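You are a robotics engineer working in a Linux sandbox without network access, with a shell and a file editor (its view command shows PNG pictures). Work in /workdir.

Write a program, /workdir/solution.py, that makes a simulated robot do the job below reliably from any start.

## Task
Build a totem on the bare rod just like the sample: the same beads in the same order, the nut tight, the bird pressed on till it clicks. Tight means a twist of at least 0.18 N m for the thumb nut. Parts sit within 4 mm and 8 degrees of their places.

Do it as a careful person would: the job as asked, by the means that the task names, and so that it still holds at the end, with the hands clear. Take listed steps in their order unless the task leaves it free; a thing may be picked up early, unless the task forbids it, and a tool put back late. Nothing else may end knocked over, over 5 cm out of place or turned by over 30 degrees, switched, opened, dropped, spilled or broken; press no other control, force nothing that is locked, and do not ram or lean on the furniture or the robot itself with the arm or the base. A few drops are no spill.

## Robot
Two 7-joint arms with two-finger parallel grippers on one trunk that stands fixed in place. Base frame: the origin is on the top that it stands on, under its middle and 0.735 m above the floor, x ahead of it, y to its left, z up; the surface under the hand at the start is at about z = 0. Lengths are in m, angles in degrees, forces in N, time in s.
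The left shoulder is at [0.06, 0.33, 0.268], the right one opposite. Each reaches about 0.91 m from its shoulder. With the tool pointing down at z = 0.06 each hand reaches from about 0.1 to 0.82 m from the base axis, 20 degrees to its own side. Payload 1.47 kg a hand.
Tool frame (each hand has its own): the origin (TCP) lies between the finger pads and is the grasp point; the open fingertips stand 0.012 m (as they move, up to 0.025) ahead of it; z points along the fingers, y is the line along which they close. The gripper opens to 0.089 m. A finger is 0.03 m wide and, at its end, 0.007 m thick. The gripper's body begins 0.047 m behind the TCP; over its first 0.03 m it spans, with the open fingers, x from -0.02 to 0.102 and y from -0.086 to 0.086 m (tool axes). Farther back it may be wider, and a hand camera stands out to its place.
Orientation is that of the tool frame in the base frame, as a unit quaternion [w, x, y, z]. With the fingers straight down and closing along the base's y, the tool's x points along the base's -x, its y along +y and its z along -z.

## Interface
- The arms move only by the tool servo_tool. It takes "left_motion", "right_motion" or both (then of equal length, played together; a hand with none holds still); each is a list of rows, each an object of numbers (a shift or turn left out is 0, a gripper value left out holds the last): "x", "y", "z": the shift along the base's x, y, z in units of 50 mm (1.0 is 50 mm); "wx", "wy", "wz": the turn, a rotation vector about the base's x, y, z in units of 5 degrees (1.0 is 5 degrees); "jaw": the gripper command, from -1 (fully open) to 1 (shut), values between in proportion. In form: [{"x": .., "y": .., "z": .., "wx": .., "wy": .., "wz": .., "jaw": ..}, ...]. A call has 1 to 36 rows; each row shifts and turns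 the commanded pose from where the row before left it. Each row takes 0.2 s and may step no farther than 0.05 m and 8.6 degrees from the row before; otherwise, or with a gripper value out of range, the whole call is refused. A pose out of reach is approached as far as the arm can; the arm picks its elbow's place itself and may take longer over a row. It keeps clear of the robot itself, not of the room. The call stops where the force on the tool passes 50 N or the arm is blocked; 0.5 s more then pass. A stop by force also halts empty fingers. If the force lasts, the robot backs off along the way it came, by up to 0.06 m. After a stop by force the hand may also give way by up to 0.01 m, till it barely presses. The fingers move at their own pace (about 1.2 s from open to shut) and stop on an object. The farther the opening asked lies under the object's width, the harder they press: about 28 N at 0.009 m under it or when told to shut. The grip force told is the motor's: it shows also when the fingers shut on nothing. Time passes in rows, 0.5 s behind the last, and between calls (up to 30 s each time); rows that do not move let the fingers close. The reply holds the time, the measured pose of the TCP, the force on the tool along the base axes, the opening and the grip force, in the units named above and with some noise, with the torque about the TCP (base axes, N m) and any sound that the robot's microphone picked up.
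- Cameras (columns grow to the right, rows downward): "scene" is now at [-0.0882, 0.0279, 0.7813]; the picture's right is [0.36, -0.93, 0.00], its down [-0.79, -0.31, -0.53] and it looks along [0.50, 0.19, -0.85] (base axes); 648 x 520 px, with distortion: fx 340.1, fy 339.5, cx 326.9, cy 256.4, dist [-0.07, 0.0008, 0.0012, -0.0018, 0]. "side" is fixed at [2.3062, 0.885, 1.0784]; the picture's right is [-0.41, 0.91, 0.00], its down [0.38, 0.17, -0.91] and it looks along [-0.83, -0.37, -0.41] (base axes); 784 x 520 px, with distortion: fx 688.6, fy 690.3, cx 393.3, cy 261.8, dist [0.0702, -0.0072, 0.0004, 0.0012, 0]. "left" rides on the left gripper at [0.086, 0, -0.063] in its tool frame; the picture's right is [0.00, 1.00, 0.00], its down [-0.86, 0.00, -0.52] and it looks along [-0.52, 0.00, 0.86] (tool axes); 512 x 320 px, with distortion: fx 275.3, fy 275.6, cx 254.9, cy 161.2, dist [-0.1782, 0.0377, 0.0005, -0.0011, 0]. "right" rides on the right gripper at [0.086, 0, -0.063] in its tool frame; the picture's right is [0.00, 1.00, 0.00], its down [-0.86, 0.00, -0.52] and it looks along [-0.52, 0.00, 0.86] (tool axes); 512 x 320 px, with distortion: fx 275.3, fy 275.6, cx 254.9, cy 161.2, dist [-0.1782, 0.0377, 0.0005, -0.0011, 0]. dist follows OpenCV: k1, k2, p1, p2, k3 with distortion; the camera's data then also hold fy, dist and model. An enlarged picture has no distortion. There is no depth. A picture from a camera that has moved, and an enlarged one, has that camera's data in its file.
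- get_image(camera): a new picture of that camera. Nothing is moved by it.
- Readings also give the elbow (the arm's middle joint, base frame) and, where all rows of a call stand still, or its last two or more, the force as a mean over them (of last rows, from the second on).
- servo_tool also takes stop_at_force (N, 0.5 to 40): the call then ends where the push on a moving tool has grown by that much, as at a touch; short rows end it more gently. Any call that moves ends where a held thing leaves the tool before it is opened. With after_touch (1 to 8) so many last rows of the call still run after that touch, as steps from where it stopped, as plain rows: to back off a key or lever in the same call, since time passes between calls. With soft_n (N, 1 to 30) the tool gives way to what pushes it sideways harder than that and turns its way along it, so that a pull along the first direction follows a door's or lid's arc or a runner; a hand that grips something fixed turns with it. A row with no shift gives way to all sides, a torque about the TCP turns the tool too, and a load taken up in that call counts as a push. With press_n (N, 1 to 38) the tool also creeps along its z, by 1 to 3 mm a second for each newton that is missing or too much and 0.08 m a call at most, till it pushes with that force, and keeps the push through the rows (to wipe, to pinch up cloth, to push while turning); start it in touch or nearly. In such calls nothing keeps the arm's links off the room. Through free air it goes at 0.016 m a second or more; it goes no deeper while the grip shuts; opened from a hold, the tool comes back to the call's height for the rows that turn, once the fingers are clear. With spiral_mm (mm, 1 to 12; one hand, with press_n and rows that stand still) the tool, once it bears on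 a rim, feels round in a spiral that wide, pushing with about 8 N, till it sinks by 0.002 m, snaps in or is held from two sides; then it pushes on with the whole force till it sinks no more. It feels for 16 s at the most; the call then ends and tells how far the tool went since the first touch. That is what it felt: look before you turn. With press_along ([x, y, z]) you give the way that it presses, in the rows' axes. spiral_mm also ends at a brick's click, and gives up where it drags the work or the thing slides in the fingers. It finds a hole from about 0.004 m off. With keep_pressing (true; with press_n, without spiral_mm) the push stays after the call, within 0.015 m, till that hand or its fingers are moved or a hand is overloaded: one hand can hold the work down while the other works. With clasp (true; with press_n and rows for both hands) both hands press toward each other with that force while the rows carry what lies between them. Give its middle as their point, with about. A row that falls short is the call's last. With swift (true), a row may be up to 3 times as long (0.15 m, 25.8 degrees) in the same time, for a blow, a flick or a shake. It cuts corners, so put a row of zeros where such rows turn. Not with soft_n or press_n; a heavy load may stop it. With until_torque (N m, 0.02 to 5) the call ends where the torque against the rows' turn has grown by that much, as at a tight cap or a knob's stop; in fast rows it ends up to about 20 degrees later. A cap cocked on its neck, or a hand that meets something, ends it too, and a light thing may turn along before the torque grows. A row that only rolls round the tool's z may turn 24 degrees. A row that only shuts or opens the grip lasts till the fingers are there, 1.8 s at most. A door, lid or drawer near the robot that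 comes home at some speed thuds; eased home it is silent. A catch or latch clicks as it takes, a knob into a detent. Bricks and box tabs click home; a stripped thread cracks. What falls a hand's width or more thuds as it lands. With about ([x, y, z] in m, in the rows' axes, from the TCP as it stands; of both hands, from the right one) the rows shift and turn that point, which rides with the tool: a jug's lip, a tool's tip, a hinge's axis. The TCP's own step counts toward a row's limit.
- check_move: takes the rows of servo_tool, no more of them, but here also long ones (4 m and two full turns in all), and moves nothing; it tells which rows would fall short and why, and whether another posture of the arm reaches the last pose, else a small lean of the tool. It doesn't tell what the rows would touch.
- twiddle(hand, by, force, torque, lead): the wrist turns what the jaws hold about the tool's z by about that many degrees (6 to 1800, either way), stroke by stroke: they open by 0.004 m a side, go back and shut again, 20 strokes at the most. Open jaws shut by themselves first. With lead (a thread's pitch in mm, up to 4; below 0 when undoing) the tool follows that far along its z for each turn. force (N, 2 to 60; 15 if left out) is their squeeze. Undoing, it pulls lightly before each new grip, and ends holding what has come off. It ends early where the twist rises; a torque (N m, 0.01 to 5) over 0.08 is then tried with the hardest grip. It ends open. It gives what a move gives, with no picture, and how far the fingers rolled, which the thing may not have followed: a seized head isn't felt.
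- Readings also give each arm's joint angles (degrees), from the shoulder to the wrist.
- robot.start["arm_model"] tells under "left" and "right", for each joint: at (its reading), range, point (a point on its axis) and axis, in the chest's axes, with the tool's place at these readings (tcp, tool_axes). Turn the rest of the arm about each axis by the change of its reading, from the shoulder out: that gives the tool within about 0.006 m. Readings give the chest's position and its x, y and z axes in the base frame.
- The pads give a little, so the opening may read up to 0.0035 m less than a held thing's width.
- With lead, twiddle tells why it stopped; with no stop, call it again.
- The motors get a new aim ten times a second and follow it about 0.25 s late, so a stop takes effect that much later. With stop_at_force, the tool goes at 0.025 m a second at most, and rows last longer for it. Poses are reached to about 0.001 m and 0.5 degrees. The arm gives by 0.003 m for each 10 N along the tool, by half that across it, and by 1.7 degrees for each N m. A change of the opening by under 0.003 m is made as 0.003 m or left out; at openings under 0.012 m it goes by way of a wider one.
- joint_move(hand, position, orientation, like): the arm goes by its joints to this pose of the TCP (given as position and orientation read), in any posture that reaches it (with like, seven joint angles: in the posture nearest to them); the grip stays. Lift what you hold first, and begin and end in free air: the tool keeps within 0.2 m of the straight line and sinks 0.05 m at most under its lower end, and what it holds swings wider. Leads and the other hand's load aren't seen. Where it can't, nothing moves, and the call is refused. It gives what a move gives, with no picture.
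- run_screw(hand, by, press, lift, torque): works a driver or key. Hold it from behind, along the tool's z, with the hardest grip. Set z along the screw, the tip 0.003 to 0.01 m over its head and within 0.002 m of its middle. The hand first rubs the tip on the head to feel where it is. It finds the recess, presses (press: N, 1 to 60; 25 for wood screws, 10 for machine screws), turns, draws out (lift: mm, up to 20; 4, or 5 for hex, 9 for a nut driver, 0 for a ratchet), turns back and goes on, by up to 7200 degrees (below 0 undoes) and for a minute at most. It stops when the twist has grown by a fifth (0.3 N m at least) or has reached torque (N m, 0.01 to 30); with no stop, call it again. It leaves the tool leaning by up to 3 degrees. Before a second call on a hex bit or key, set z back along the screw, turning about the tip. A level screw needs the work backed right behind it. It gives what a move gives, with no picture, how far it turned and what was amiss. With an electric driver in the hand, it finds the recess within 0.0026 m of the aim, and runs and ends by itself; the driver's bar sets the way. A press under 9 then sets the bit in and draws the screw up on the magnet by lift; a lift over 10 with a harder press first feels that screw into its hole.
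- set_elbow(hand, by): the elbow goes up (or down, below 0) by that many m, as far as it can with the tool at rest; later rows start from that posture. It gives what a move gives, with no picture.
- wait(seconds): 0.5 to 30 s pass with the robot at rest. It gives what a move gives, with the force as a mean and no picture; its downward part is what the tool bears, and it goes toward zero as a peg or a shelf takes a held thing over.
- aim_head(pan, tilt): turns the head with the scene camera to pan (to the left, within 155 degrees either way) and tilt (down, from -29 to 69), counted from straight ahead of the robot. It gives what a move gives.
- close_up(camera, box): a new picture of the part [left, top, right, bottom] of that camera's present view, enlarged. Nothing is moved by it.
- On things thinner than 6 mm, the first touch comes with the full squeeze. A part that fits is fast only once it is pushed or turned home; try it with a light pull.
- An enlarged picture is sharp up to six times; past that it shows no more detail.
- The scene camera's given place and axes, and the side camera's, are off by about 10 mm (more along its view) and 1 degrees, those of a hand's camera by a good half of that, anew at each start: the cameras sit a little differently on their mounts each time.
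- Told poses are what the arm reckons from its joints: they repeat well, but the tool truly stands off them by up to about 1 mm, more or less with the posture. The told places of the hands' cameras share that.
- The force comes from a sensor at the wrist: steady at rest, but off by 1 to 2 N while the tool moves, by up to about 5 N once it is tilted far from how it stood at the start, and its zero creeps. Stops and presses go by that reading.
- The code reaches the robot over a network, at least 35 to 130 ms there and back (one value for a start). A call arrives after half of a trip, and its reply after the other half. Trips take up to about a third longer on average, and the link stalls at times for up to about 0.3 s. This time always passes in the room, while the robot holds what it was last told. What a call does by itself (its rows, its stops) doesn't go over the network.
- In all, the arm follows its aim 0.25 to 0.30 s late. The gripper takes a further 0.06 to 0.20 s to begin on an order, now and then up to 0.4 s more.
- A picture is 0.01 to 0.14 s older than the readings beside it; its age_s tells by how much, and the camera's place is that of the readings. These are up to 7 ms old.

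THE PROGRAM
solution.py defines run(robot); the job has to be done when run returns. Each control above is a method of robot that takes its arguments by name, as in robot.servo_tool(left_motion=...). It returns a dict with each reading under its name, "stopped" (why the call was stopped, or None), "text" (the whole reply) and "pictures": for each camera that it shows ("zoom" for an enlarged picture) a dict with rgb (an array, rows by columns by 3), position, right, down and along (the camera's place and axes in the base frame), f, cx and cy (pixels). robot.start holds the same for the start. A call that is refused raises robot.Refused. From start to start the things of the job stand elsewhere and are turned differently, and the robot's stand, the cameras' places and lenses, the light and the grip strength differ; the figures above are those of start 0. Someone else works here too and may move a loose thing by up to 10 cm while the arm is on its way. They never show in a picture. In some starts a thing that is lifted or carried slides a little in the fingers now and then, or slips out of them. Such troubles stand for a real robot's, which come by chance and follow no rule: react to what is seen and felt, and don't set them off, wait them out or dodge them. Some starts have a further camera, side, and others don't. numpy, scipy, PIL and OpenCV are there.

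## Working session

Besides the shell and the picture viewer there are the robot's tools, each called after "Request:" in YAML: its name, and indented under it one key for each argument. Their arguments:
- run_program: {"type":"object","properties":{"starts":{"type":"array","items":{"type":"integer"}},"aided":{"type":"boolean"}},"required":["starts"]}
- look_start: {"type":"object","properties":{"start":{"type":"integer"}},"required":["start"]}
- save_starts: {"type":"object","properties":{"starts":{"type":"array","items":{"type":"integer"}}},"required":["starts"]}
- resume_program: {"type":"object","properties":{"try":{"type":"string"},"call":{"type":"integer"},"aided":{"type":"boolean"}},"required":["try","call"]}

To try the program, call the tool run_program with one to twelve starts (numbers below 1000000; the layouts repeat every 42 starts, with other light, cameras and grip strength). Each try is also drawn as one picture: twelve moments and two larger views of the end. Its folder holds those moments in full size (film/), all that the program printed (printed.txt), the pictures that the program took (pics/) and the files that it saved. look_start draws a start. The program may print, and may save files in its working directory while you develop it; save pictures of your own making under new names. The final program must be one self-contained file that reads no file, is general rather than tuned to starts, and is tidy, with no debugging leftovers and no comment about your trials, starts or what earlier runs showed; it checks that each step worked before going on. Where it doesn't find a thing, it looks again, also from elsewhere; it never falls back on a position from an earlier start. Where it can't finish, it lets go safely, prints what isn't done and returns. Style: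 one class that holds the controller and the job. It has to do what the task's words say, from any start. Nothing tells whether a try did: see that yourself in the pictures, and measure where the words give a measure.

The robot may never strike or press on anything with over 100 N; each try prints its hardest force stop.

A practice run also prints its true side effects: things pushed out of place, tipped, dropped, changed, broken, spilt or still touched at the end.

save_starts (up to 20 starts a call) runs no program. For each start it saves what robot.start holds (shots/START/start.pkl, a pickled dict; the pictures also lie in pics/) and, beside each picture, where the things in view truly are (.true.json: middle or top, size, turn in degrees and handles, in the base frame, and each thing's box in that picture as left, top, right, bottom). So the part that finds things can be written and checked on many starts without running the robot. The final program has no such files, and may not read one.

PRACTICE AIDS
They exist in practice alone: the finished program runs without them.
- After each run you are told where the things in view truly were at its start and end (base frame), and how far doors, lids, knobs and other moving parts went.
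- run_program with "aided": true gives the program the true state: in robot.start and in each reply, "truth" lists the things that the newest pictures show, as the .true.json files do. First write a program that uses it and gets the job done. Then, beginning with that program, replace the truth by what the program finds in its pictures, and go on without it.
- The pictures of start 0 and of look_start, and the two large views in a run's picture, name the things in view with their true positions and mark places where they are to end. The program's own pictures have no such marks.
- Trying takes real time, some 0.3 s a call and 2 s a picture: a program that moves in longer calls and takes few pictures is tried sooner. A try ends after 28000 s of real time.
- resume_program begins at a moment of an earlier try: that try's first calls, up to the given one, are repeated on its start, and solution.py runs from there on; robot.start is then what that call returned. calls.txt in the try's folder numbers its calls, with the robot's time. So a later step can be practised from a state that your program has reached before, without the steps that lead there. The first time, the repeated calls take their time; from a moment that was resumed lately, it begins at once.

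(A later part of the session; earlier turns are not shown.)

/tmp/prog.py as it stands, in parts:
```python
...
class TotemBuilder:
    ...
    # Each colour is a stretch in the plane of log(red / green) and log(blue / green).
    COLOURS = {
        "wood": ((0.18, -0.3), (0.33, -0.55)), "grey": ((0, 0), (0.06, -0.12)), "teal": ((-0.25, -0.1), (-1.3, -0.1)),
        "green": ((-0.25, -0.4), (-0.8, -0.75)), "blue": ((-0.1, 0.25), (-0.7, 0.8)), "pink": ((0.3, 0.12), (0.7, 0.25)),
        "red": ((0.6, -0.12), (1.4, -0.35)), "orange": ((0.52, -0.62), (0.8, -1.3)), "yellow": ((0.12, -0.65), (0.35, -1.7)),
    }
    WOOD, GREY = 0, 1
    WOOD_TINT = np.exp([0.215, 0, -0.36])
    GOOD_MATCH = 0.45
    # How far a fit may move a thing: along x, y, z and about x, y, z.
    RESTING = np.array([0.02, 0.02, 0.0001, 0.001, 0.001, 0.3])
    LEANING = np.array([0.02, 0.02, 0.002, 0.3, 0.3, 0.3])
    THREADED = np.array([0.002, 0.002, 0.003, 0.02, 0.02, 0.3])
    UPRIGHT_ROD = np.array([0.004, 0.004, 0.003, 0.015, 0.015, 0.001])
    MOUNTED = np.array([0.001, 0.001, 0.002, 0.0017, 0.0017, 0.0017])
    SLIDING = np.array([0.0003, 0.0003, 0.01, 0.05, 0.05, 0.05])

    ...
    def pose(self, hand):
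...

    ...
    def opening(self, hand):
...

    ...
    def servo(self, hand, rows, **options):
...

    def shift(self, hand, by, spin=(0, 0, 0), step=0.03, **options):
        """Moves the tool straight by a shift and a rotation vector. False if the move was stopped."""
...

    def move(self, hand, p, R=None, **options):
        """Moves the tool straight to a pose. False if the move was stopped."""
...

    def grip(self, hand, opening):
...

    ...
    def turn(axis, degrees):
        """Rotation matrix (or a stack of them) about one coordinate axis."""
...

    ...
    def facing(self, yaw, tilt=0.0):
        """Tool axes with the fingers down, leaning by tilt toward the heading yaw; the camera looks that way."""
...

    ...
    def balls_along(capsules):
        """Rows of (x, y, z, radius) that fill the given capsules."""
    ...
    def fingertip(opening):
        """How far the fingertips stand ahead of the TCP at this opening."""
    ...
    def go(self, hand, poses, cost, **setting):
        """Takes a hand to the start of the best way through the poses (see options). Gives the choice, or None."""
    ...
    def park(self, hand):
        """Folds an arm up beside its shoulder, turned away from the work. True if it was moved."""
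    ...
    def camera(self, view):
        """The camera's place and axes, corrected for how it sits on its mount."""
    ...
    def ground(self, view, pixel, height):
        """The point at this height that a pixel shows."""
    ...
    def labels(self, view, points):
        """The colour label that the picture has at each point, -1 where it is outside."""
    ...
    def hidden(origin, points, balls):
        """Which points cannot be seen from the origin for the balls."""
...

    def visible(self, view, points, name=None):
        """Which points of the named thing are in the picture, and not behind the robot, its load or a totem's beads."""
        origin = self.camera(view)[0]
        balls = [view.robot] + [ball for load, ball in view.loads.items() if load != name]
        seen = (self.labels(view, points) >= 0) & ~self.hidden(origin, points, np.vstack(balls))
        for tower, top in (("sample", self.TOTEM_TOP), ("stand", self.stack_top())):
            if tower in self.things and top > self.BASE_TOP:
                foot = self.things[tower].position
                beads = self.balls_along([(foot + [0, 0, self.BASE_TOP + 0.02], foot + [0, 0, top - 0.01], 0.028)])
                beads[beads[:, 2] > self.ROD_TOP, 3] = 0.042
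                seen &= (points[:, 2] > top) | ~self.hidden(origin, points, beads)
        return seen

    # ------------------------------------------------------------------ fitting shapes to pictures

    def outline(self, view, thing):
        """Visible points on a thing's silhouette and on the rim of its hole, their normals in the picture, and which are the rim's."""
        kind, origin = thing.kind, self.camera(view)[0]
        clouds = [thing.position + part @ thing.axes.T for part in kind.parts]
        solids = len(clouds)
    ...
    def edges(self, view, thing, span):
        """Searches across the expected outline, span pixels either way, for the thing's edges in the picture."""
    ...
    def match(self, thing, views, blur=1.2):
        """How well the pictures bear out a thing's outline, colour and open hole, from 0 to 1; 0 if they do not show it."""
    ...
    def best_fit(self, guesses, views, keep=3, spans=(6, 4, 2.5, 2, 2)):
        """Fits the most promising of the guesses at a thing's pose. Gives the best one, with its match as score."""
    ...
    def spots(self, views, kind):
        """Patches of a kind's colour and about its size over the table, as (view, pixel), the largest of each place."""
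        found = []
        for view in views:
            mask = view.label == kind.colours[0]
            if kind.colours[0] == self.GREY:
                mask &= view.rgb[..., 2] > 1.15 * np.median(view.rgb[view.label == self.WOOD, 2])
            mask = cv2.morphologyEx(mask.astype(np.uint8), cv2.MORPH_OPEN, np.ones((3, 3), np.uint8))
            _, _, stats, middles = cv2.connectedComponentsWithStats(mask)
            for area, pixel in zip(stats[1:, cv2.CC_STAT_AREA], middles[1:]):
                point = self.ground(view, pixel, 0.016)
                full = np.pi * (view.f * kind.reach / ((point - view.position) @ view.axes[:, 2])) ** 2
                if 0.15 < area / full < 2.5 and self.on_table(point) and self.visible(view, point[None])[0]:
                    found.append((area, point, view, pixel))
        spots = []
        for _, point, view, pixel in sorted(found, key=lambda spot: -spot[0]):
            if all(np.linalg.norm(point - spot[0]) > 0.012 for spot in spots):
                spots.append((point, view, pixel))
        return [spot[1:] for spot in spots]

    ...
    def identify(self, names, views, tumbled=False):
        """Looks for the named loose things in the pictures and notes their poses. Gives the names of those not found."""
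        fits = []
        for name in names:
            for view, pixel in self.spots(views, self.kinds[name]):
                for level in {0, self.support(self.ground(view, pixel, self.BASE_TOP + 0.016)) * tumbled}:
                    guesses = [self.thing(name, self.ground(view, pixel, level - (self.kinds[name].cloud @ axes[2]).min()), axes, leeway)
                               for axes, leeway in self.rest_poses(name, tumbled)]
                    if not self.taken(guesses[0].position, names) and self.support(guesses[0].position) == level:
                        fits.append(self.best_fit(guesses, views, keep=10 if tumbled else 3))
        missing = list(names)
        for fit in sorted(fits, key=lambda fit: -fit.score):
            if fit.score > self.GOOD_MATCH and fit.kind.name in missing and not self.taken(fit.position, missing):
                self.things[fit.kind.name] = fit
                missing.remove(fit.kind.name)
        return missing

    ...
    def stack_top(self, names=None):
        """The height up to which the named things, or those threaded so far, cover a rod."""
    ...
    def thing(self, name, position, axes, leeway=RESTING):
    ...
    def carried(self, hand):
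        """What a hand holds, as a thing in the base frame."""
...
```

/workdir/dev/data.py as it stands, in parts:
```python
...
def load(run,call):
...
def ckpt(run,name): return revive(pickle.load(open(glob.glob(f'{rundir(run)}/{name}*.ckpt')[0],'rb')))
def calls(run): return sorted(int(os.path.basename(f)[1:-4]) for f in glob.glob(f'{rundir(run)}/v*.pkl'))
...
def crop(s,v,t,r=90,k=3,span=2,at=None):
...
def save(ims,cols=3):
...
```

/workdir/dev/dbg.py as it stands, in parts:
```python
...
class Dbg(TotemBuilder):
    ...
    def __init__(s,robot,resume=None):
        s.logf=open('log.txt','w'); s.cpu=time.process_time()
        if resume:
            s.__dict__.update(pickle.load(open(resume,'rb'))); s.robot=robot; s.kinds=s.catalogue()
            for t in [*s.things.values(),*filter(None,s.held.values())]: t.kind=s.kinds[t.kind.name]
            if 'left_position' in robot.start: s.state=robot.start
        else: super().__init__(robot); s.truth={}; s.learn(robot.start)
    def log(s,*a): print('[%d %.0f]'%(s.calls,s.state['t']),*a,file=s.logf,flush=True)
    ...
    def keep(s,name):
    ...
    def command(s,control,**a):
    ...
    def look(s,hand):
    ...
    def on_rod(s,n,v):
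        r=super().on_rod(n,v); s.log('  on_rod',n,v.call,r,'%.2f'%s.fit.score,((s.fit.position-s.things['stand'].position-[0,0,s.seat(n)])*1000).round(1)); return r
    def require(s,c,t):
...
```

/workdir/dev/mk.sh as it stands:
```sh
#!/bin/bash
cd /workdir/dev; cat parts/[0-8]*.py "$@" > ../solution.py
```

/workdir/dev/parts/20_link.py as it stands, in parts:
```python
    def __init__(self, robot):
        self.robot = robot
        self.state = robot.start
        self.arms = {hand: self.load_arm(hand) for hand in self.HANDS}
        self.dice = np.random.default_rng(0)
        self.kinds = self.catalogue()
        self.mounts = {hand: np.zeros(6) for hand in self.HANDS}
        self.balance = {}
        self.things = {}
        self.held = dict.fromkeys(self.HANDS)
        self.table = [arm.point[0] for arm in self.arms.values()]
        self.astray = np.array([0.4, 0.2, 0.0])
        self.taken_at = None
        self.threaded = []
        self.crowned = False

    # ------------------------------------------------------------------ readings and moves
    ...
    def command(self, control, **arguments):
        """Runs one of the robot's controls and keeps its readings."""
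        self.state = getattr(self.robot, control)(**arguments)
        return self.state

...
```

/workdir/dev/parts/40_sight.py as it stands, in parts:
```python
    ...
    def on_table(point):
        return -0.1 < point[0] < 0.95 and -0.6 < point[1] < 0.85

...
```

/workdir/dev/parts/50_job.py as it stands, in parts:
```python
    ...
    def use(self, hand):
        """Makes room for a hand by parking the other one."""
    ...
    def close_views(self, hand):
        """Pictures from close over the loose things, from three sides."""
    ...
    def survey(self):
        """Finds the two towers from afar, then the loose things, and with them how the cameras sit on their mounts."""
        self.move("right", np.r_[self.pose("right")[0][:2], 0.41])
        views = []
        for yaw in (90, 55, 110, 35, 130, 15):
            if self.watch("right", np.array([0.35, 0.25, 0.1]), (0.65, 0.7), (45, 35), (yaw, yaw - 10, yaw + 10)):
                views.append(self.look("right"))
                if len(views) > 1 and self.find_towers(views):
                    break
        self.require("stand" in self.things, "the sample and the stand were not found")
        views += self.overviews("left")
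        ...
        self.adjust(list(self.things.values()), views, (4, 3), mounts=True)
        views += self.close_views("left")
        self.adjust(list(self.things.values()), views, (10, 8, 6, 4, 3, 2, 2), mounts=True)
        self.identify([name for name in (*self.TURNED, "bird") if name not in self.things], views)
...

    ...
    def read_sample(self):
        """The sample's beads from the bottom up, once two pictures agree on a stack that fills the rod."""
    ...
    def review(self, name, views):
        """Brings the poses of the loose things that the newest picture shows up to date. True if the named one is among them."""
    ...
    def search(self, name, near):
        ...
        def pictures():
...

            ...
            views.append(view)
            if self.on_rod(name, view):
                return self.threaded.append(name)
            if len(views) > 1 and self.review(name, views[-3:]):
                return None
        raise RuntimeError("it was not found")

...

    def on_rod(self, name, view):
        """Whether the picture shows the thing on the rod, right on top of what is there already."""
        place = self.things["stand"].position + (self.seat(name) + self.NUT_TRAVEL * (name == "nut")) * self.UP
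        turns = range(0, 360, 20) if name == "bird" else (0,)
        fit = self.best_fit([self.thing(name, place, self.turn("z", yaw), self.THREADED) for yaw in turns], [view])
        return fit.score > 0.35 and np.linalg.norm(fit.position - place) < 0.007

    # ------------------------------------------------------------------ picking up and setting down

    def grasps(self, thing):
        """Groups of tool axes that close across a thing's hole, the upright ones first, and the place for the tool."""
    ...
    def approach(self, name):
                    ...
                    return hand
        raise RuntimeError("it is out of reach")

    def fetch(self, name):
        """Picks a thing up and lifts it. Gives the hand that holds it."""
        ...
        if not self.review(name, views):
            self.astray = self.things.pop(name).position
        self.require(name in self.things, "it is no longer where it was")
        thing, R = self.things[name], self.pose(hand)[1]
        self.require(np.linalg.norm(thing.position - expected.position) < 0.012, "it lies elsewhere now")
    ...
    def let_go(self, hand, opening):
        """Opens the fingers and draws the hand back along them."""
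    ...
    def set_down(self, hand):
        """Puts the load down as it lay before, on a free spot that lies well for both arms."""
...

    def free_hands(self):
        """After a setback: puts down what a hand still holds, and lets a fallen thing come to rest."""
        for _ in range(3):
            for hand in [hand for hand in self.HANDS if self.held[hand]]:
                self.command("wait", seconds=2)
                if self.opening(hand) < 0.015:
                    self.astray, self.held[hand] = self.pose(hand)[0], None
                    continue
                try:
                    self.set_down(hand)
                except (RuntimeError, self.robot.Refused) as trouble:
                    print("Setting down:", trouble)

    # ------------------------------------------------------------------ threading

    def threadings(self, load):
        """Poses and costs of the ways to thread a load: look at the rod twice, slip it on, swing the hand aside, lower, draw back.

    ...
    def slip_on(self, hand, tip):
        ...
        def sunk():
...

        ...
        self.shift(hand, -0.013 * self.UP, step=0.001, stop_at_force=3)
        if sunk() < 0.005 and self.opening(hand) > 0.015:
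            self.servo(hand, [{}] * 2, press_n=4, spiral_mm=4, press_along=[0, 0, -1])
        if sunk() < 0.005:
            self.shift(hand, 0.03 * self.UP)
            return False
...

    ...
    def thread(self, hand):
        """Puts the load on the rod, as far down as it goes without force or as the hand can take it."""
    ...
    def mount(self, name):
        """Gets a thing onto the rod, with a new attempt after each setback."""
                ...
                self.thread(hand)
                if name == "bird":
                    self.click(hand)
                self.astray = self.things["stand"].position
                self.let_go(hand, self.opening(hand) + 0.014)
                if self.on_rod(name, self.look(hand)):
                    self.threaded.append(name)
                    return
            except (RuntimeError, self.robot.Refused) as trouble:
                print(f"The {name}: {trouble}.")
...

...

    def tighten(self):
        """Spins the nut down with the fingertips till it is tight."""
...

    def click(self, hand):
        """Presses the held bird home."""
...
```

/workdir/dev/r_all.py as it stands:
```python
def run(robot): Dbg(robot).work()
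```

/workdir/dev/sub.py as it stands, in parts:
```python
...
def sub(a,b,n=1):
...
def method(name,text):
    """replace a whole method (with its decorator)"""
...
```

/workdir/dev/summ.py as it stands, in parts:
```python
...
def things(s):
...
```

```bash
cd /workdir/dev; cat > t.py <<'E'
from data import *
ims=[]
for st,n in((0,'nut'),(33,'drum'),(0,'bird'),(31,'bird'),(24,'ball')):
    d=f'/workdir/runs/032_start{st}'
    s=ckpt(d,'*_end'); last=int(os.path.basename(glob.glob(d+'/*_end.ckpt')[0]).split('_')[0])
    V=[load(d,c)[1] for c in calls(d) if c<=last]; t=s.things[n]
    out=[]
    for v in V:
        e=s.edges(v,t,3)
        if e is not None:
            m=s.match(t,[v]); out.append((m,len(e.points),v))
    print(st,n,'%.2f'%s.match(t,V),[(v.call,round(m,2).item(),k) for m,k,v in out],[(v.call,((s.ground(v,p,.016)-t.position)*1000).round().tolist()[:2]) for v,p in s.spots(V,t.kind) if np.linalg.norm(s.ground(v,p,.016)-t.position)<.04])
    for m,k,v in sorted(out,key=lambda o:(o[0]-.6)*o[1])[:2]:
        r=int(v.f*.05/np.linalg.norm(t.position-v.position)); ims.append(cv2.resize(crop(s,v,t,r=r,k=max(2,280//(2*r)+1)),(280,280),interpolation=cv2.INTER_AREA))
save(ims,5)
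E
python3 t.py
```

```text
0 nut 0.32 [(5, 0.42, 27), (9, 0.52, 29), (17, 0.66, 42), (25, 0.59, 42), (30, 0.02, 68), (33, 0.04, 43)] [(17, [-2.0, -1.0])]
33 drum 0.78 [(9, 0.37, 52), (17, 0.57, 47), (20, 0.79, 60), (29, 0.8, 122), (34, 0.75, 75)] [(29, [9.0, 2.0])]
0 bird 0.62 [(5, 0.4, 43), (9, 0.49, 35), (17, 0.61, 38), (19, 0.61, 56), (22, 0.62, 54), (28, 0.52, 155), (30, 0.61, 111), (33, 0.67, 151)] [(30, [-1.0, 7.0])]
31 bird 0.62 [(5, 0.48, 57), (9, 0.58, 36), (17, 0.61, 54), (21, 0.57, 40), (27, 0.42, 19), (30, 0.63, 83)] [(30, [2.0, -1.0])]
24 ball 0.47 [(10, 0.34, 53), (18, 0.34, 50), (21, 0.6, 64)] [(21, [1.0, -2.0])]
```

View /tmp/m.png

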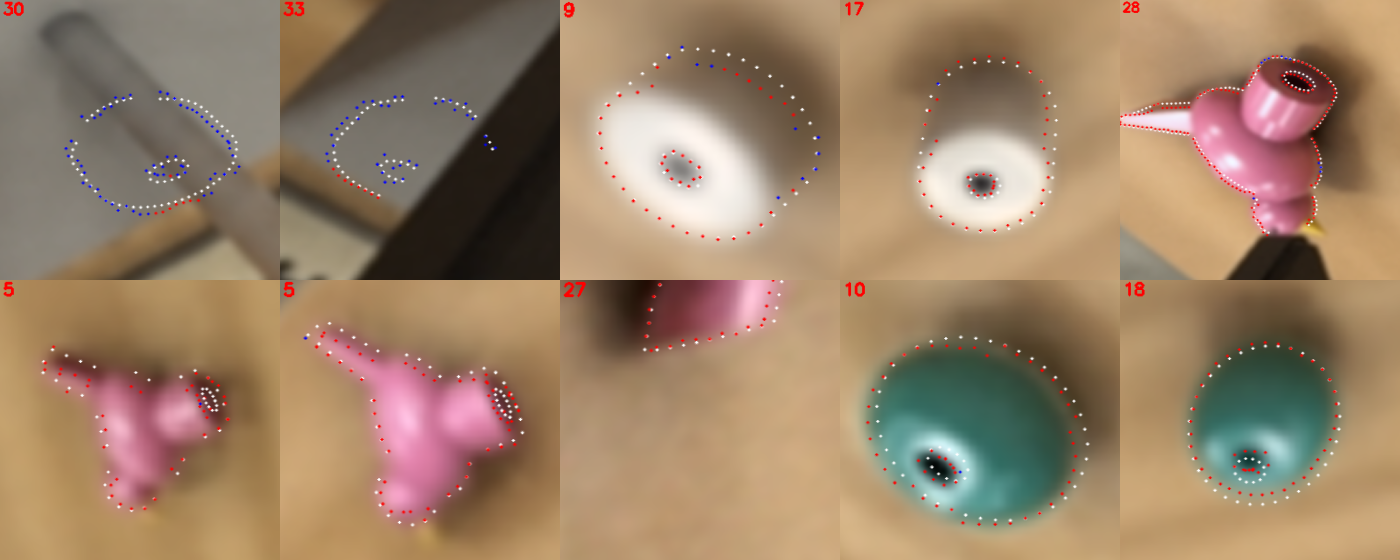

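```bash
cd /workdir/dev; cat > e.py <<'E'
from sub import *
method('visible','''    def visible(self, view, points, name=None):
        """Which points of the named thing are in the picture, and not behind the robot, its load or a tower."""
        origin = self.camera(view)[0]
        balls = [view.robot] + [ball for load, ball in view.loads.items() if load != name]
        seen = (self.labels(view, points) >= 0) & ~self.hidden(origin, points, np.vstack(balls))
        for tower, top in (("sample", self.TOTEM_TOP), ("stand", self.stack_top())):
            if tower not in self.things:
                continue
            foot, axes = self.things[tower].position, self.things[tower].axes
            if tower != name:
                box = np.array([[-1, -1, 0], [1, 1, 1]]) * [self.BASE_SIDE / 2, self.BASE_SIDE / 2, self.BASE_TOP - 0.002]
                crossings = (box - (origin - foot) @ axes)[:, None] / ((points - origin) @ axes + 1e-12)
                seen &= crossings.min(axis=0).max(axis=1) > crossings.max(axis=0).min(axis=1).clip(max=1)
            if top > self.BASE_TOP:
                beads = self.balls_along([(foot + [0, 0, self.BASE_TOP + 0.02], foot + [0, 0, top - 0.01], 0.028)])
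                beads[beads[:, 2] > self.ROD_TOP, 3] = 0.042
                seen &= (points[:, 2] > top) | ~self.hidden(origin, points, beads)
        return seen
''')
sub("> 0.012 for spot in spots","> 0.006 for spot in spots")
sub("fits.append(self.best_fit(guesses, views, keep=10 if tumbled else 3))","fits.append(self.best_fit(guesses, views, 10 if tumbled else 3, (10, 6, 4, 2.5, 2)))")
sub("GOOD_MATCH = 0.45","GOOD_MATCH = 0.4")
E
python3 e.py; cat > t.py <<'E'
from data import *
for d in sorted(glob.glob('/workdir/runs/032_*')):
    s=ckpt(d,'*_end'); last=int(os.path.basename(glob.glob(d+'/*_end.ckpt')[0]).split('_')[0])
    V=[load(d,c)[1] for c in calls(d) if c<=last]; T=dict(s.things)
    for n in T:
        if n not in('stand','sample'): del s.things[n]
    fits=[]; bf=s.best_fit
    s.best_fit=lambda *a,**k:(fits.append(bf(*a,**k)),fits[-1])[1]
    t0=time.time();s.identify([*s.TURNED,'bird'],V)
    good={};cross=[];bad=[]
    for f in fits:
        near=[n for n,t in T.items() if np.linalg.norm((t.position-f.position)[:2])<.02]
        if near==[f.kind.name]: good[f.kind.name]=max(good.get(f.kind.name,0),f.score)
        else: (cross if near else bad).append((round(f.score,2).item(),f.kind.name,*(near or f.position[:2].round(2).tolist())))
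    print(d[-7:],'%.0fs'%(time.time()-t0),len(good),'low',sorted((round(v,2).item(),n) for n,v in good.items())[:3],'cross',sorted(cross)[::-1][:1],'bad',sorted(bad)[::-1][:1])
E
python3 t.py
```

```text
_start0 13s 11 low [(0.6, 'barrel'), (0.62, 'bird'), (0.64, 'cone')] cross [(0.18, 'saucer', 'cone')] bad [(0.39, 'bird', 0.93, -0.26)]
_start1 17s 11 low [(0.61, 'bird'), (0.67, 'nut'), (0.72, 'berry')] cross [(0.17, 'saucer', 'cone')] bad [(0.24, 'bird', 0.95, -0.04)]
start15 10s 11 low [(0.5, 'bird'), (0.71, 'berry'), (0.73, 'nut')] cross [(0.13, 'cone', 'saucer')] bad [(0.22, 'bird', 0.64, -0.13)]
start17 16s 11 low [(0.61, 'bird'), (0.64, 'nut'), (0.71, 'cone')] cross [(0.18, 'barrel', 'diamond')] bad [(0.23, 'bird', 0.93, -0.26)]
start24 13s 11 low [(0.49, 'ball'), (0.51, 'bird'), (0.6, 'cone')] cross [(0.13, 'saucer', 'cone')] bad [(0.25, 'bird', 0.94, -0.26)]
start28 15s 11 low [(0.57, 'nut'), (0.62, 'bird'), (0.67, 'diamond')] cross [(0.13, 'saucer', 'cone')] bad [(0.29, 'bird', 0.46, -0.53)]
start29 13s 11 low [(0.52, 'nut'), (0.61, 'bird'), (0.61, 'drum')] cross [(0.2, 'saucer', 'cone')] bad [(0.24, 'bird', 0.93, -0.25)]
start30 11s 11 low [(0.62, 'nut'), (0.64, 'bird'), (0.71, 'berry')] cross [(0.16, 'saucer', 'cone')] bad [(0.26, 'drum', -0.01, 0.33)]
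start31 12s 11 low [(0.42, 'bird'), (0.48, 'berry'), (0.67, 'bell')] cross [(0.16, 'barrel', 'diamond')] bad [(0.2, 'drum', -0.04, -0.36)]
start33 13s 11 low [(0.65, 'nut'), (0.67, 'bird'), (0.7, 'bell')] cross [(0.17, 'nut', 'saucer')] bad [(0.26, 'bird', 0.93, -0.26)]
start40 13s 11 low [(0.61, 'bird'), (0.68, 'diamond'), (0.73, 'ball')] cross [(0.18, 'nut', 'cone')] bad [(0.15, 'bird', 0.69, -0.05)]
_start5 12s 11 low [(0.54, 'nut'), (0.63, 'bird'), (0.69, 'berry')] cross [(0.16, 'saucer', 'cone')] bad [(0.27, 'bird', 0.69, -0.45)]
```

```bash
cd /workdir/dev; cat > e.py <<'E'
from sub import *
sub("return -0.1 < point[0] < 0.95 and -0.6 < point[1] < 0.85","return -0.1 < point[0] < 0.92 and -0.5 < point[1] < 0.8")
sub("10 if tumbled else 3, (10","min(len(guesses) // 5 + 1, 12), (10")
sub('''        views += self.close_views("left")
''','''        views += [*self.close_views("right"), *self.close_views("left")]
''')
sub('''        self.crowned = False
''','''        self.topmost = None
        self.snapped = False
''')
sub('''        """Runs one of the robot's controls and keeps its readings."""
        self.state = getattr(self.robot, control)(**arguments)
''','''        """Runs one of the robot's controls, keeps its readings and listens for the bird's click."""
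        self.state = getattr(self.robot, control)(**arguments)
        self.snapped |= any(line.startswith("heard") and "snap" in line for line in self.state["text"].splitlines())
''')
method('on_rod','''    def on_rod(self, name, view):
        """Notes the thing as threaded if the picture shows it on the rod, right on top of what is there already."""
        place = self.things["stand"].position + (self.seat(name) + self.NUT_TRAVEL * (name == "nut")) * self.UP
        turns = range(0, 360, 20) if name == "bird" else (0,)
        fit = self.best_fit([self.thing(name, place, self.turn("z", yaw), self.THREADED) for yaw in turns], [view])
        if fit.score > 0.3 and np.linalg.norm(fit.position - place) < 0.007:
            self.threaded.append(name)
            self.topmost = fit
        return name in self.threaded
''')
sub('''            if self.on_rod(name, view):
                return self.threaded.append(name)
            if len(views) > 1 and self.review(name, views[-3:]):
                return None
''','''            if self.on_rod(name, view) or len(views) > 1 and self.review(name, views[-3:]):
                return
''')
sub('''                if name == "bird":
                    self.click(hand)
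''','''                if name == "bird":
                    self.snapped = False
                    self.shift(hand, -0.012 * self.UP, step=0.001, stop_at_force=24)
''')
sub('''                if self.on_rod(name, self.look(hand)):
                    self.threaded.append(name)
                    return
''','''                if self.on_rod(name, self.look(hand)):
                    return
''')
sub('''        raise RuntimeError("it is out of reach")
''','''        self.astray = self.things.pop(name).position
        raise RuntimeError("it is out of reach")
''')
sub('''        if sunk() < 0.005 and self.opening(hand) > 0.015:
            self.servo(hand, [{}] * 2, press_n=4, spiral_mm=4, press_along=[0, 0, -1])
        if sunk() < 0.005:
''','''        if sunk() < 0.004 and self.opening(hand) > 0.015:
            self.servo(hand, [{}] * 2, press_n=4, spiral_mm=4, press_along=[0, 0, -1])
        if sunk() < 0.004:
''')
method('free_hands','''    def free_hands(self):
        """After a setback: puts down what a hand still holds, and lets a fallen thing come to rest."""
        for hand in self.HANDS * 3:
            try:
                if self.held[hand]:
                    self.command("wait", seconds=2)
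                    load = self.carried(hand)
                    self.astray = load.position
                    off_rod = np.linalg.norm((load.position - self.things["stand"].position)[:2])
                    if off_rod < 0.008 and load.position[2] - load.kind.height / 2 < self.ROD_TOP - 0.004:
                        self.let_go(hand, 2 * load.kind.reach + 0.014)
                    elif self.opening(hand) > 0.015:
                        self.set_down(hand)
                    self.held[hand] = None
            except (RuntimeError, self.robot.Refused) as trouble:
                print(f"Setting down: {trouble}.")
''')
s=open('parts/50_job.py').read(); a=s.index('    def tighten(self)')
open('parts/50_job.py','w').write(s[:a]+'''    def come_down(self, place, yaws, rolls, opening):
        """Brings a hand with the fingers down to a place on the rod, with room to roll there. Gives the hand."""
        p = np.tile(place, (len(yaws), 1))
        poses = [(p + 0.06 * self.UP, self.facing(yaws))] + [(p, self.facing(yaws - roll)) for roll in rolls]
        for hand in self.HANDS:
            self.grip(self.use(hand), opening)
            if self.go(hand, poses, 0 * yaws, work="stand") is not None:
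                self.move(hand, place, stop_at_force=4)
                return hand
        raise RuntimeError("no hand reaches the top of the rod")

    def tighten(self):
        """Spins the nut down with the fingertips till it is tight."""
        seat = self.things["stand"].position + (self.stack_top() + 0.012) * self.UP
        hand = self.come_down(seat + self.NUT_TRAVEL * self.UP, np.arange(0, 360, 20.0), (0, 75, 150), 0.046)
        tight = False
        for _ in range(8):
            if not tight and self.pose(hand)[0][2] > seat[2] - 0.006:
                reply = self.command("twiddle", hand=hand, by=1800, force=15, torque=0.26, lead=1.25)
                tight = "torque asked" in (reply["stopped"] or "")
        home = self.pose(hand)[0][2] < seat[2] + 0.003
        self.let_go(hand, 0.05)
        self.require(tight and home, "the nut is not tight")

    def press_bird(self):
        """Presses on the bird's back with shut fingertips, if it has not clicked yet."""
        for force in (30, 38):
            if not self.snapped:
                beak = self.topmost.axes[:, 0]
                back = self.things["stand"].position - 0.003 * beak + (self.BIRD_FOOT + 0.037 + self.fingertip(0)) * self.UP
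                yaws = np.degrees(np.arctan2(beak[1], beak[0])) + np.array([90, -90, 75, -75, 105, -105])
                hand = self.come_down(back + 0.014 * self.UP, yaws, (0,), 0)
                self.shift(hand, -0.028 * self.UP, step=0.001, stop_at_force=force)
                self.shift(hand, 0.08 * self.UP)
        self.require(self.snapped, "the bird did not click")

    def work(self):
        try:
            self.survey()
            for name in self.read_sample():
                self.mount(name)
            self.mount("nut")
            self.tighten()
            self.mount("bird")
            self.press_bird()
        except (RuntimeError, self.robot.Refused) as trouble:
            print(f"The totem is not done: {trouble}. On the rod: {', '.join(self.threaded) or 'nothing'}.")
        for hand in self.HANDS:
            try:
                self.park(hand)
            except (RuntimeError, self.robot.Refused) as trouble:
                print(f"The {hand} arm is not parked: {trouble}.")
''')
E
python3 e.py; python3 - <<'E'
s=open('/workdir/dev/dbg.py').read()
s=s.replace("        r=super().on_rod(n,v); s.log('  on_rod',n,v.call,r,'%.2f'%s.fit.score,((s.fit.position-s.things['stand'].position-[0,0,s.seat(n)])*1000).round(1)); return r",
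"        z=s.seat(n); r=super().on_rod(n,v); s.log('  on_rod',n,v.call,r,'%.2f'%s.fit.score,((s.fit.position-s.things['stand'].position-[0,0,z])*1000).round(1)); return r\n    def press_bird(s): s.keep('press'); s.log('snapped',s.snapped); return super().press_bird()")
s=s.replace("                        if","if")
s=s.replace("            for t in [*s.things.values(),*filter(None,s.held.values())]: t.kind=s.kinds[t.kind.name]","            for t in [*s.things.values(),*filter(None,s.held.values())]: t.kind=s.kinds[t.kind.name]\n            s.snapped=False")
open('/workdir/dev/dbg.py','w').write(s)
E
cat > r_x.py <<'E'
def run(robot):
    b=Dbg(robot,resume='/workdir/runs/031_start3/235_tighten.ckpt'); b.verbose=True
    true=b.things['stand'].position.copy()
    b.things['stand'].position=true+[0.003,-0.002,0]
    b.tighten(); b.things['stand'].position=true
    hand=b.fetch('bird'); b.thread(hand); b.let_go(hand,b.opening(hand)+.014); b.on_rod('bird',b.look(hand)); b.press_bird(); b.look(hand)
E
./mk.sh dbg.py r_x.py
```

```text
(no output)
```

Request:
resume_program:
  try: "031_start3"
  call: 235
  aided: true

```text
start 3: the program ran to its end; ended at 578 s after 40 calls; force stops 0; side effects: none; picture: runs/033_start3/film.png
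truly, at the start (base frame, m): totem stand middle [0.499, 0.217, 0.144], turned -162.0 degrees; ball bead middle [0.414, -0.083, 0.02], turned 111.0 degrees; saucer bead middle [0.437, 0.051, 0.009], turned 170.0 degrees; melon bead middle [0.559, 0.071, 0.018], turned -85.0 degrees; drum bead middle [0.334, 0.071, 0.015], turned 87.0 degrees; diamond bead middle [0.242, -0.004, 0.015], turned 57.0 degrees; bell bead middle [0.7, 0.195, 0.017], turned -143.0 degrees; berry bead middle [0.602, 0.286, 0.014], turned 48.0 degrees; thumb nut middle [0.319, 0.224, 0.007], turned 173.0 degrees; bird finial middle [0.547, -0.064, 0.012], turned -109.0 degrees; sample totem middle [0.344, 0.451, 0.163], turned 58.0 degrees; cone bead middle [0.495, -0.014, 0.016], turned 45.0 degrees; barrel bead middle [0.361, -0.021, 0.023], turned 45.0 degrees
truly, at the end (base frame, m): totem stand middle [0.499, 0.217, 0.144], turned -162.0 degrees; ball bead middle [0.498, 0.218, 0.065], turned 42.0 degrees; saucer bead middle [0.499, 0.218, 0.094], turned -160.0 degrees; melon bead middle [0.499, 0.218, 0.121], turned 1.0 degrees; drum bead middle [0.499, 0.216, 0.154], turned 115.0 degrees; diamond bead middle [0.498, 0.217, 0.184], turned 104.0 degrees; bell bead middle [0.498, 0.217, 0.216], turned -162.0 degrees; berry bead middle [0.498, 0.216, 0.246], turned 64.0 degrees; thumb nut middle [0.499, 0.217, 0.267], turned 61.0 degrees; bird finial middle [0.5, 0.217, 0.303], turned 179.0 degrees; sample totem middle [0.344, 0.451, 0.163], turned 58.0 degrees
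```

```bash
cd /workdir/runs; cut -c1-250 033_start3/log.txt | grep -v joint; cat 033_start3/printed.txt
```

```text
[235 350] ==== CKPT tighten cpu 0
[236 351]    servo l [0.498, 0.2188, 0.3749] F [0.5, -0.2, -0.1] T [0.01, 0.08, 0.01] o 0.0461 0.1  
[238 356]    servo l [0.5027, 0.2159, 0.2927] F [0.4, -0.1, -0.1] T [0.0, 0.07, 0.01] o 0.0461 0.1  
[239 420]    twidd l [0.4993, 0.217, 0.2889] F [0.3, 0.0, -0.3] T [-0.01, 0.05, 0.01] o 0.0416 0.1  ['fingers rolled: 1056.0', 'strokes: 7']
[240 482]    twidd l [0.4993, 0.2176, 0.2853] F [0.5, 0.0, -0.2] T [-0.01, 0.08, 0.01] o 0.0416 0.0  ['fingers rolled: 890.0', 'strokes: 6']
[241 517]    twidd l [0.4987, 0.2176, 0.2843] F [0.2, -0.1, -0.2] T [0.02, 0.04, 0.01] o 0.0416 0.0 the twist at the wrist rose to the torque asked for ['fingers rolled: 222.0', 'strokes: 4', 'stopped: the twist at the wrist rose to the torque asked 
[242 518]    servo l [0.4987, 0.2176, 0.2842] F [0.3, -0.1, -0.2] T [0.01, 0.05, 0.01] o 0.0496 0.0  
[243 519]    servo l [0.4977, 0.2191, 0.3639] F [0.2, -0.1, -0.3] T [0.01, 0.04, 0.01] o 0.0496 0.1  
[244 521]    servo l [0.4979, 0.219, 0.3643] F [0.4, -0.2, -0.1] T [0.02, 0.06, 0.02] o 0.0835 0.1  
[246 523] approach bird left tilt 0 cpu 1
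[248 524]    servo l [0.5355, -0.0578, 0.073] F [0.2, 0.1, 0.0] T [-0.02, 0.05, 0.02] o 0.0835 0.1  
[249 527]    servo l [0.5356, -0.0587, 0.0224] F [0.2, -0.2, 0.2] T [0.01, 0.03, 0.01] o 0.0835 0.0  
[251 529]    servo l [0.5352, -0.0583, 0.0226] F [0.1, -0.2, 0.1] T [0.03, 0.04, 0.01] o 0.0621 27.3  
[253 531]    servo l [0.5352, -0.0584, 0.1025] F [0.3, -0.2, -0.6] T [0.03, 0.05, 0.01] o 0.0621 28.2  
[254 531]   load 254 0.77 slide -1.8 turn 5.0 o 0.0621 28.2 err [-0.8  1.6 -0.2] tilt 84
[254 531] ==== CKPT thread cpu 2
[259 536]    servo l [0.5205, 0.1652, 0.3445] F [1.2, -0.5, -0.8] T [0.1, 0.01, 0.22] o 0.0621 27.5  
[260 536]   load 260 0.61 slide -0.2 turn 0.4 o 0.0621 27.5 err [1.4 0.5 2.8] tilt 1
[260 536]   tip 258 0.66 [ 0.5 -0.  -0.7] lean 84 err [ 1.5  0.9 -0.8] REL(tool) [3.6 0.1 0.7]
[261 538]    servo l [0.4971, 0.2076, 0.339] F [1.2, -0.8, -0.7] T [0.09, 0.02, 0.24] o 0.0621 27.8  
[262 538]    servo l [0.4996, 0.2089, 0.3281] F [1.2, -0.6, -1.0] T [0.12, 0.0, 0.23] o 0.0621 27.8  
[263 540]    servo l [0.4994, 0.2087, 0.3246] F [1.1, -0.8, -0.9] T [0.11, 0.02, 0.25] o 0.0621 27.6 stopped in row 7 (left hand): FORCE 
[264 558]    servo l [0.4998, 0.2098, 0.3191] F [-2.0, -1.9, 4.7] T [0.18, 0.11, 0.22] o 0.0621 27.3  ['the left tool went since the first touch: [0.0005, 0.0014, 0.0006]']
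[265 560]    servo l [0.4995, 0.2093, 0.3186] F [0.2, -2.9, 1.1] T [0.11, 0.03, 0.22] o 0.0621 27.9 stopped in row 3 (left hand): FORCE 
[265 560]   let go, above seat 4 lean 85 F [ 0.2 -2.9  1.1]
[266 561]    servo l [0.5005, 0.2107, 0.3183] F [1.2, -0.7, -0.6] T [0.13, 0.01, 0.23] o 0.0765 0.1  
[267 562]    servo l [0.485, 0.133, 0.3259] F [1.2, -0.7, -0.8] T [0.14, 0.01, 0.24] o 0.0765 0.1  
[268 562]   on_rod bird 268 True 0.70 [ 0.6 -0.6  3.3]
[268 562] ==== CKPT press cpu 3
[268 562] snapped False
[269 564]    servo l [0.4849, 0.1328, 0.3256] F [1.2, -0.7, -0.6] T [0.12, 0.01, 0.23] o 0.0 20.6  
[272 570]    servo l [0.5028, 0.2185, 0.3538] F [0.5, -0.2, -0.2] T [0.03, 0.07, 0.01] o 0.0 20.9  
[273 576]    servo l [0.5041, 0.2177, 0.342] F [-6.4, 0.7, 25.1] T [0.0, 0.3, 0.02] o 0.0 20.5  ['heard: snap']
[274 577]    servo l [0.5031, 0.2187, 0.4045] F [0.3, -0.1, -0.7] T [0.02, 0.05, 0.01] o 0.0 21.0  
```

```bash
cd /workdir/dev; cat > e.py <<'E'
from sub import *
method('slip_on','''    def caught(self, hand):
        """Whether the rod holds the load from both sides."""
        side, pushes = self.pose(hand)[1][:, 1], []
        for by in (0.0015 * (side + self.UP), -0.003 * side, 0.0015 * side):
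            self.shift(hand, by)
            pushes.append(self.force(hand) @ side)
        return pushes[1] - pushes[0] > 2

    def slip_on(self, hand, tip):
        """Lowers the load over the rod's tip, feeling for the hole if need be. True if it went on."""
        def sunk():
            return tip[2] - self.carried(hand).position[2] + self.held[hand].kind.height / 2

        def on():
            # The bird's socket is too shallow to go by the height alone.
            return sunk() > 0.001 and self.caught(hand) if self.held[hand].kind.name == "bird" else sunk() > 0.006

        self.shift(hand, np.r_[tip[:2] - self.carried(hand).position[:2], sunk() + 0.005])
        for force in (3, 4):
            self.shift(hand, (sunk() - 0.009) * self.UP, step=0.001, stop_at_force=force)
            if on():
                return True
        if self.opening(hand) > 0.015:
            self.servo(hand, [{}] * 2, press_n=4, spiral_mm=4, press_along=[0, 0, -1])
        if on():
            return True
        self.shift(hand, 0.03 * self.UP)
        return False
''')
sub('''                    self.snapped = False
                    self.shift(hand, -0.012 * self.UP, step=0.001, stop_at_force=24)
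''','''                    self.press(hand, 0.014, 22)
''')
method('press_bird','''    def press(self, hand, travel, force):
        """Presses down in small steps till the bird clicks, by this much and with this force at the most."""
        self.snapped, unloaded = False, self.force(hand)[2]
        for _ in range(int(travel / 0.001)):
            if not self.snapped and self.force(hand)[2] - unloaded < force:
                self.shift(hand, -0.001 * self.UP)

    def press_bird(self):
        """Presses on the bird's back with shut fingertips, if it has not clicked yet."""
        for force in (30, 40):
            if not self.snapped:
                beak = self.topmost.axes[:, 0]
                back = self.things["stand"].position - 0.003 * beak + (self.BIRD_FOOT + 0.037 + self.fingertip(0)) * self.UP
                yaws = np.degrees(np.arctan2(beak[1], beak[0])) + np.array([90, -90, 75, -75, 105, -105])
                hand = self.come_down(back + 0.013 * self.UP, yaws, (0,), 0)
                self.press(hand, 0.03, force)
                self.shift(hand, 0.08 * self.UP)
        self.require(self.snapped, "the bird did not click")
''')
E
python3 e.py; cat >> dbg.py <<'E'
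    def caught(s,h):
        v=s.verbose; s.verbose=True; r=super().caught(h); s.verbose=v; s.log('  caught',r); return r
    def press(s,h,*a):
        z=s.pose(h)[0][2]; super().press(h,*a); s.log('  pressed %.1f'%((z-s.pose(h)[0][2])*1000),s.force(h),s.snapped)
E
./mk.sh dbg.py r_all.py
```

```text
(no output)
```

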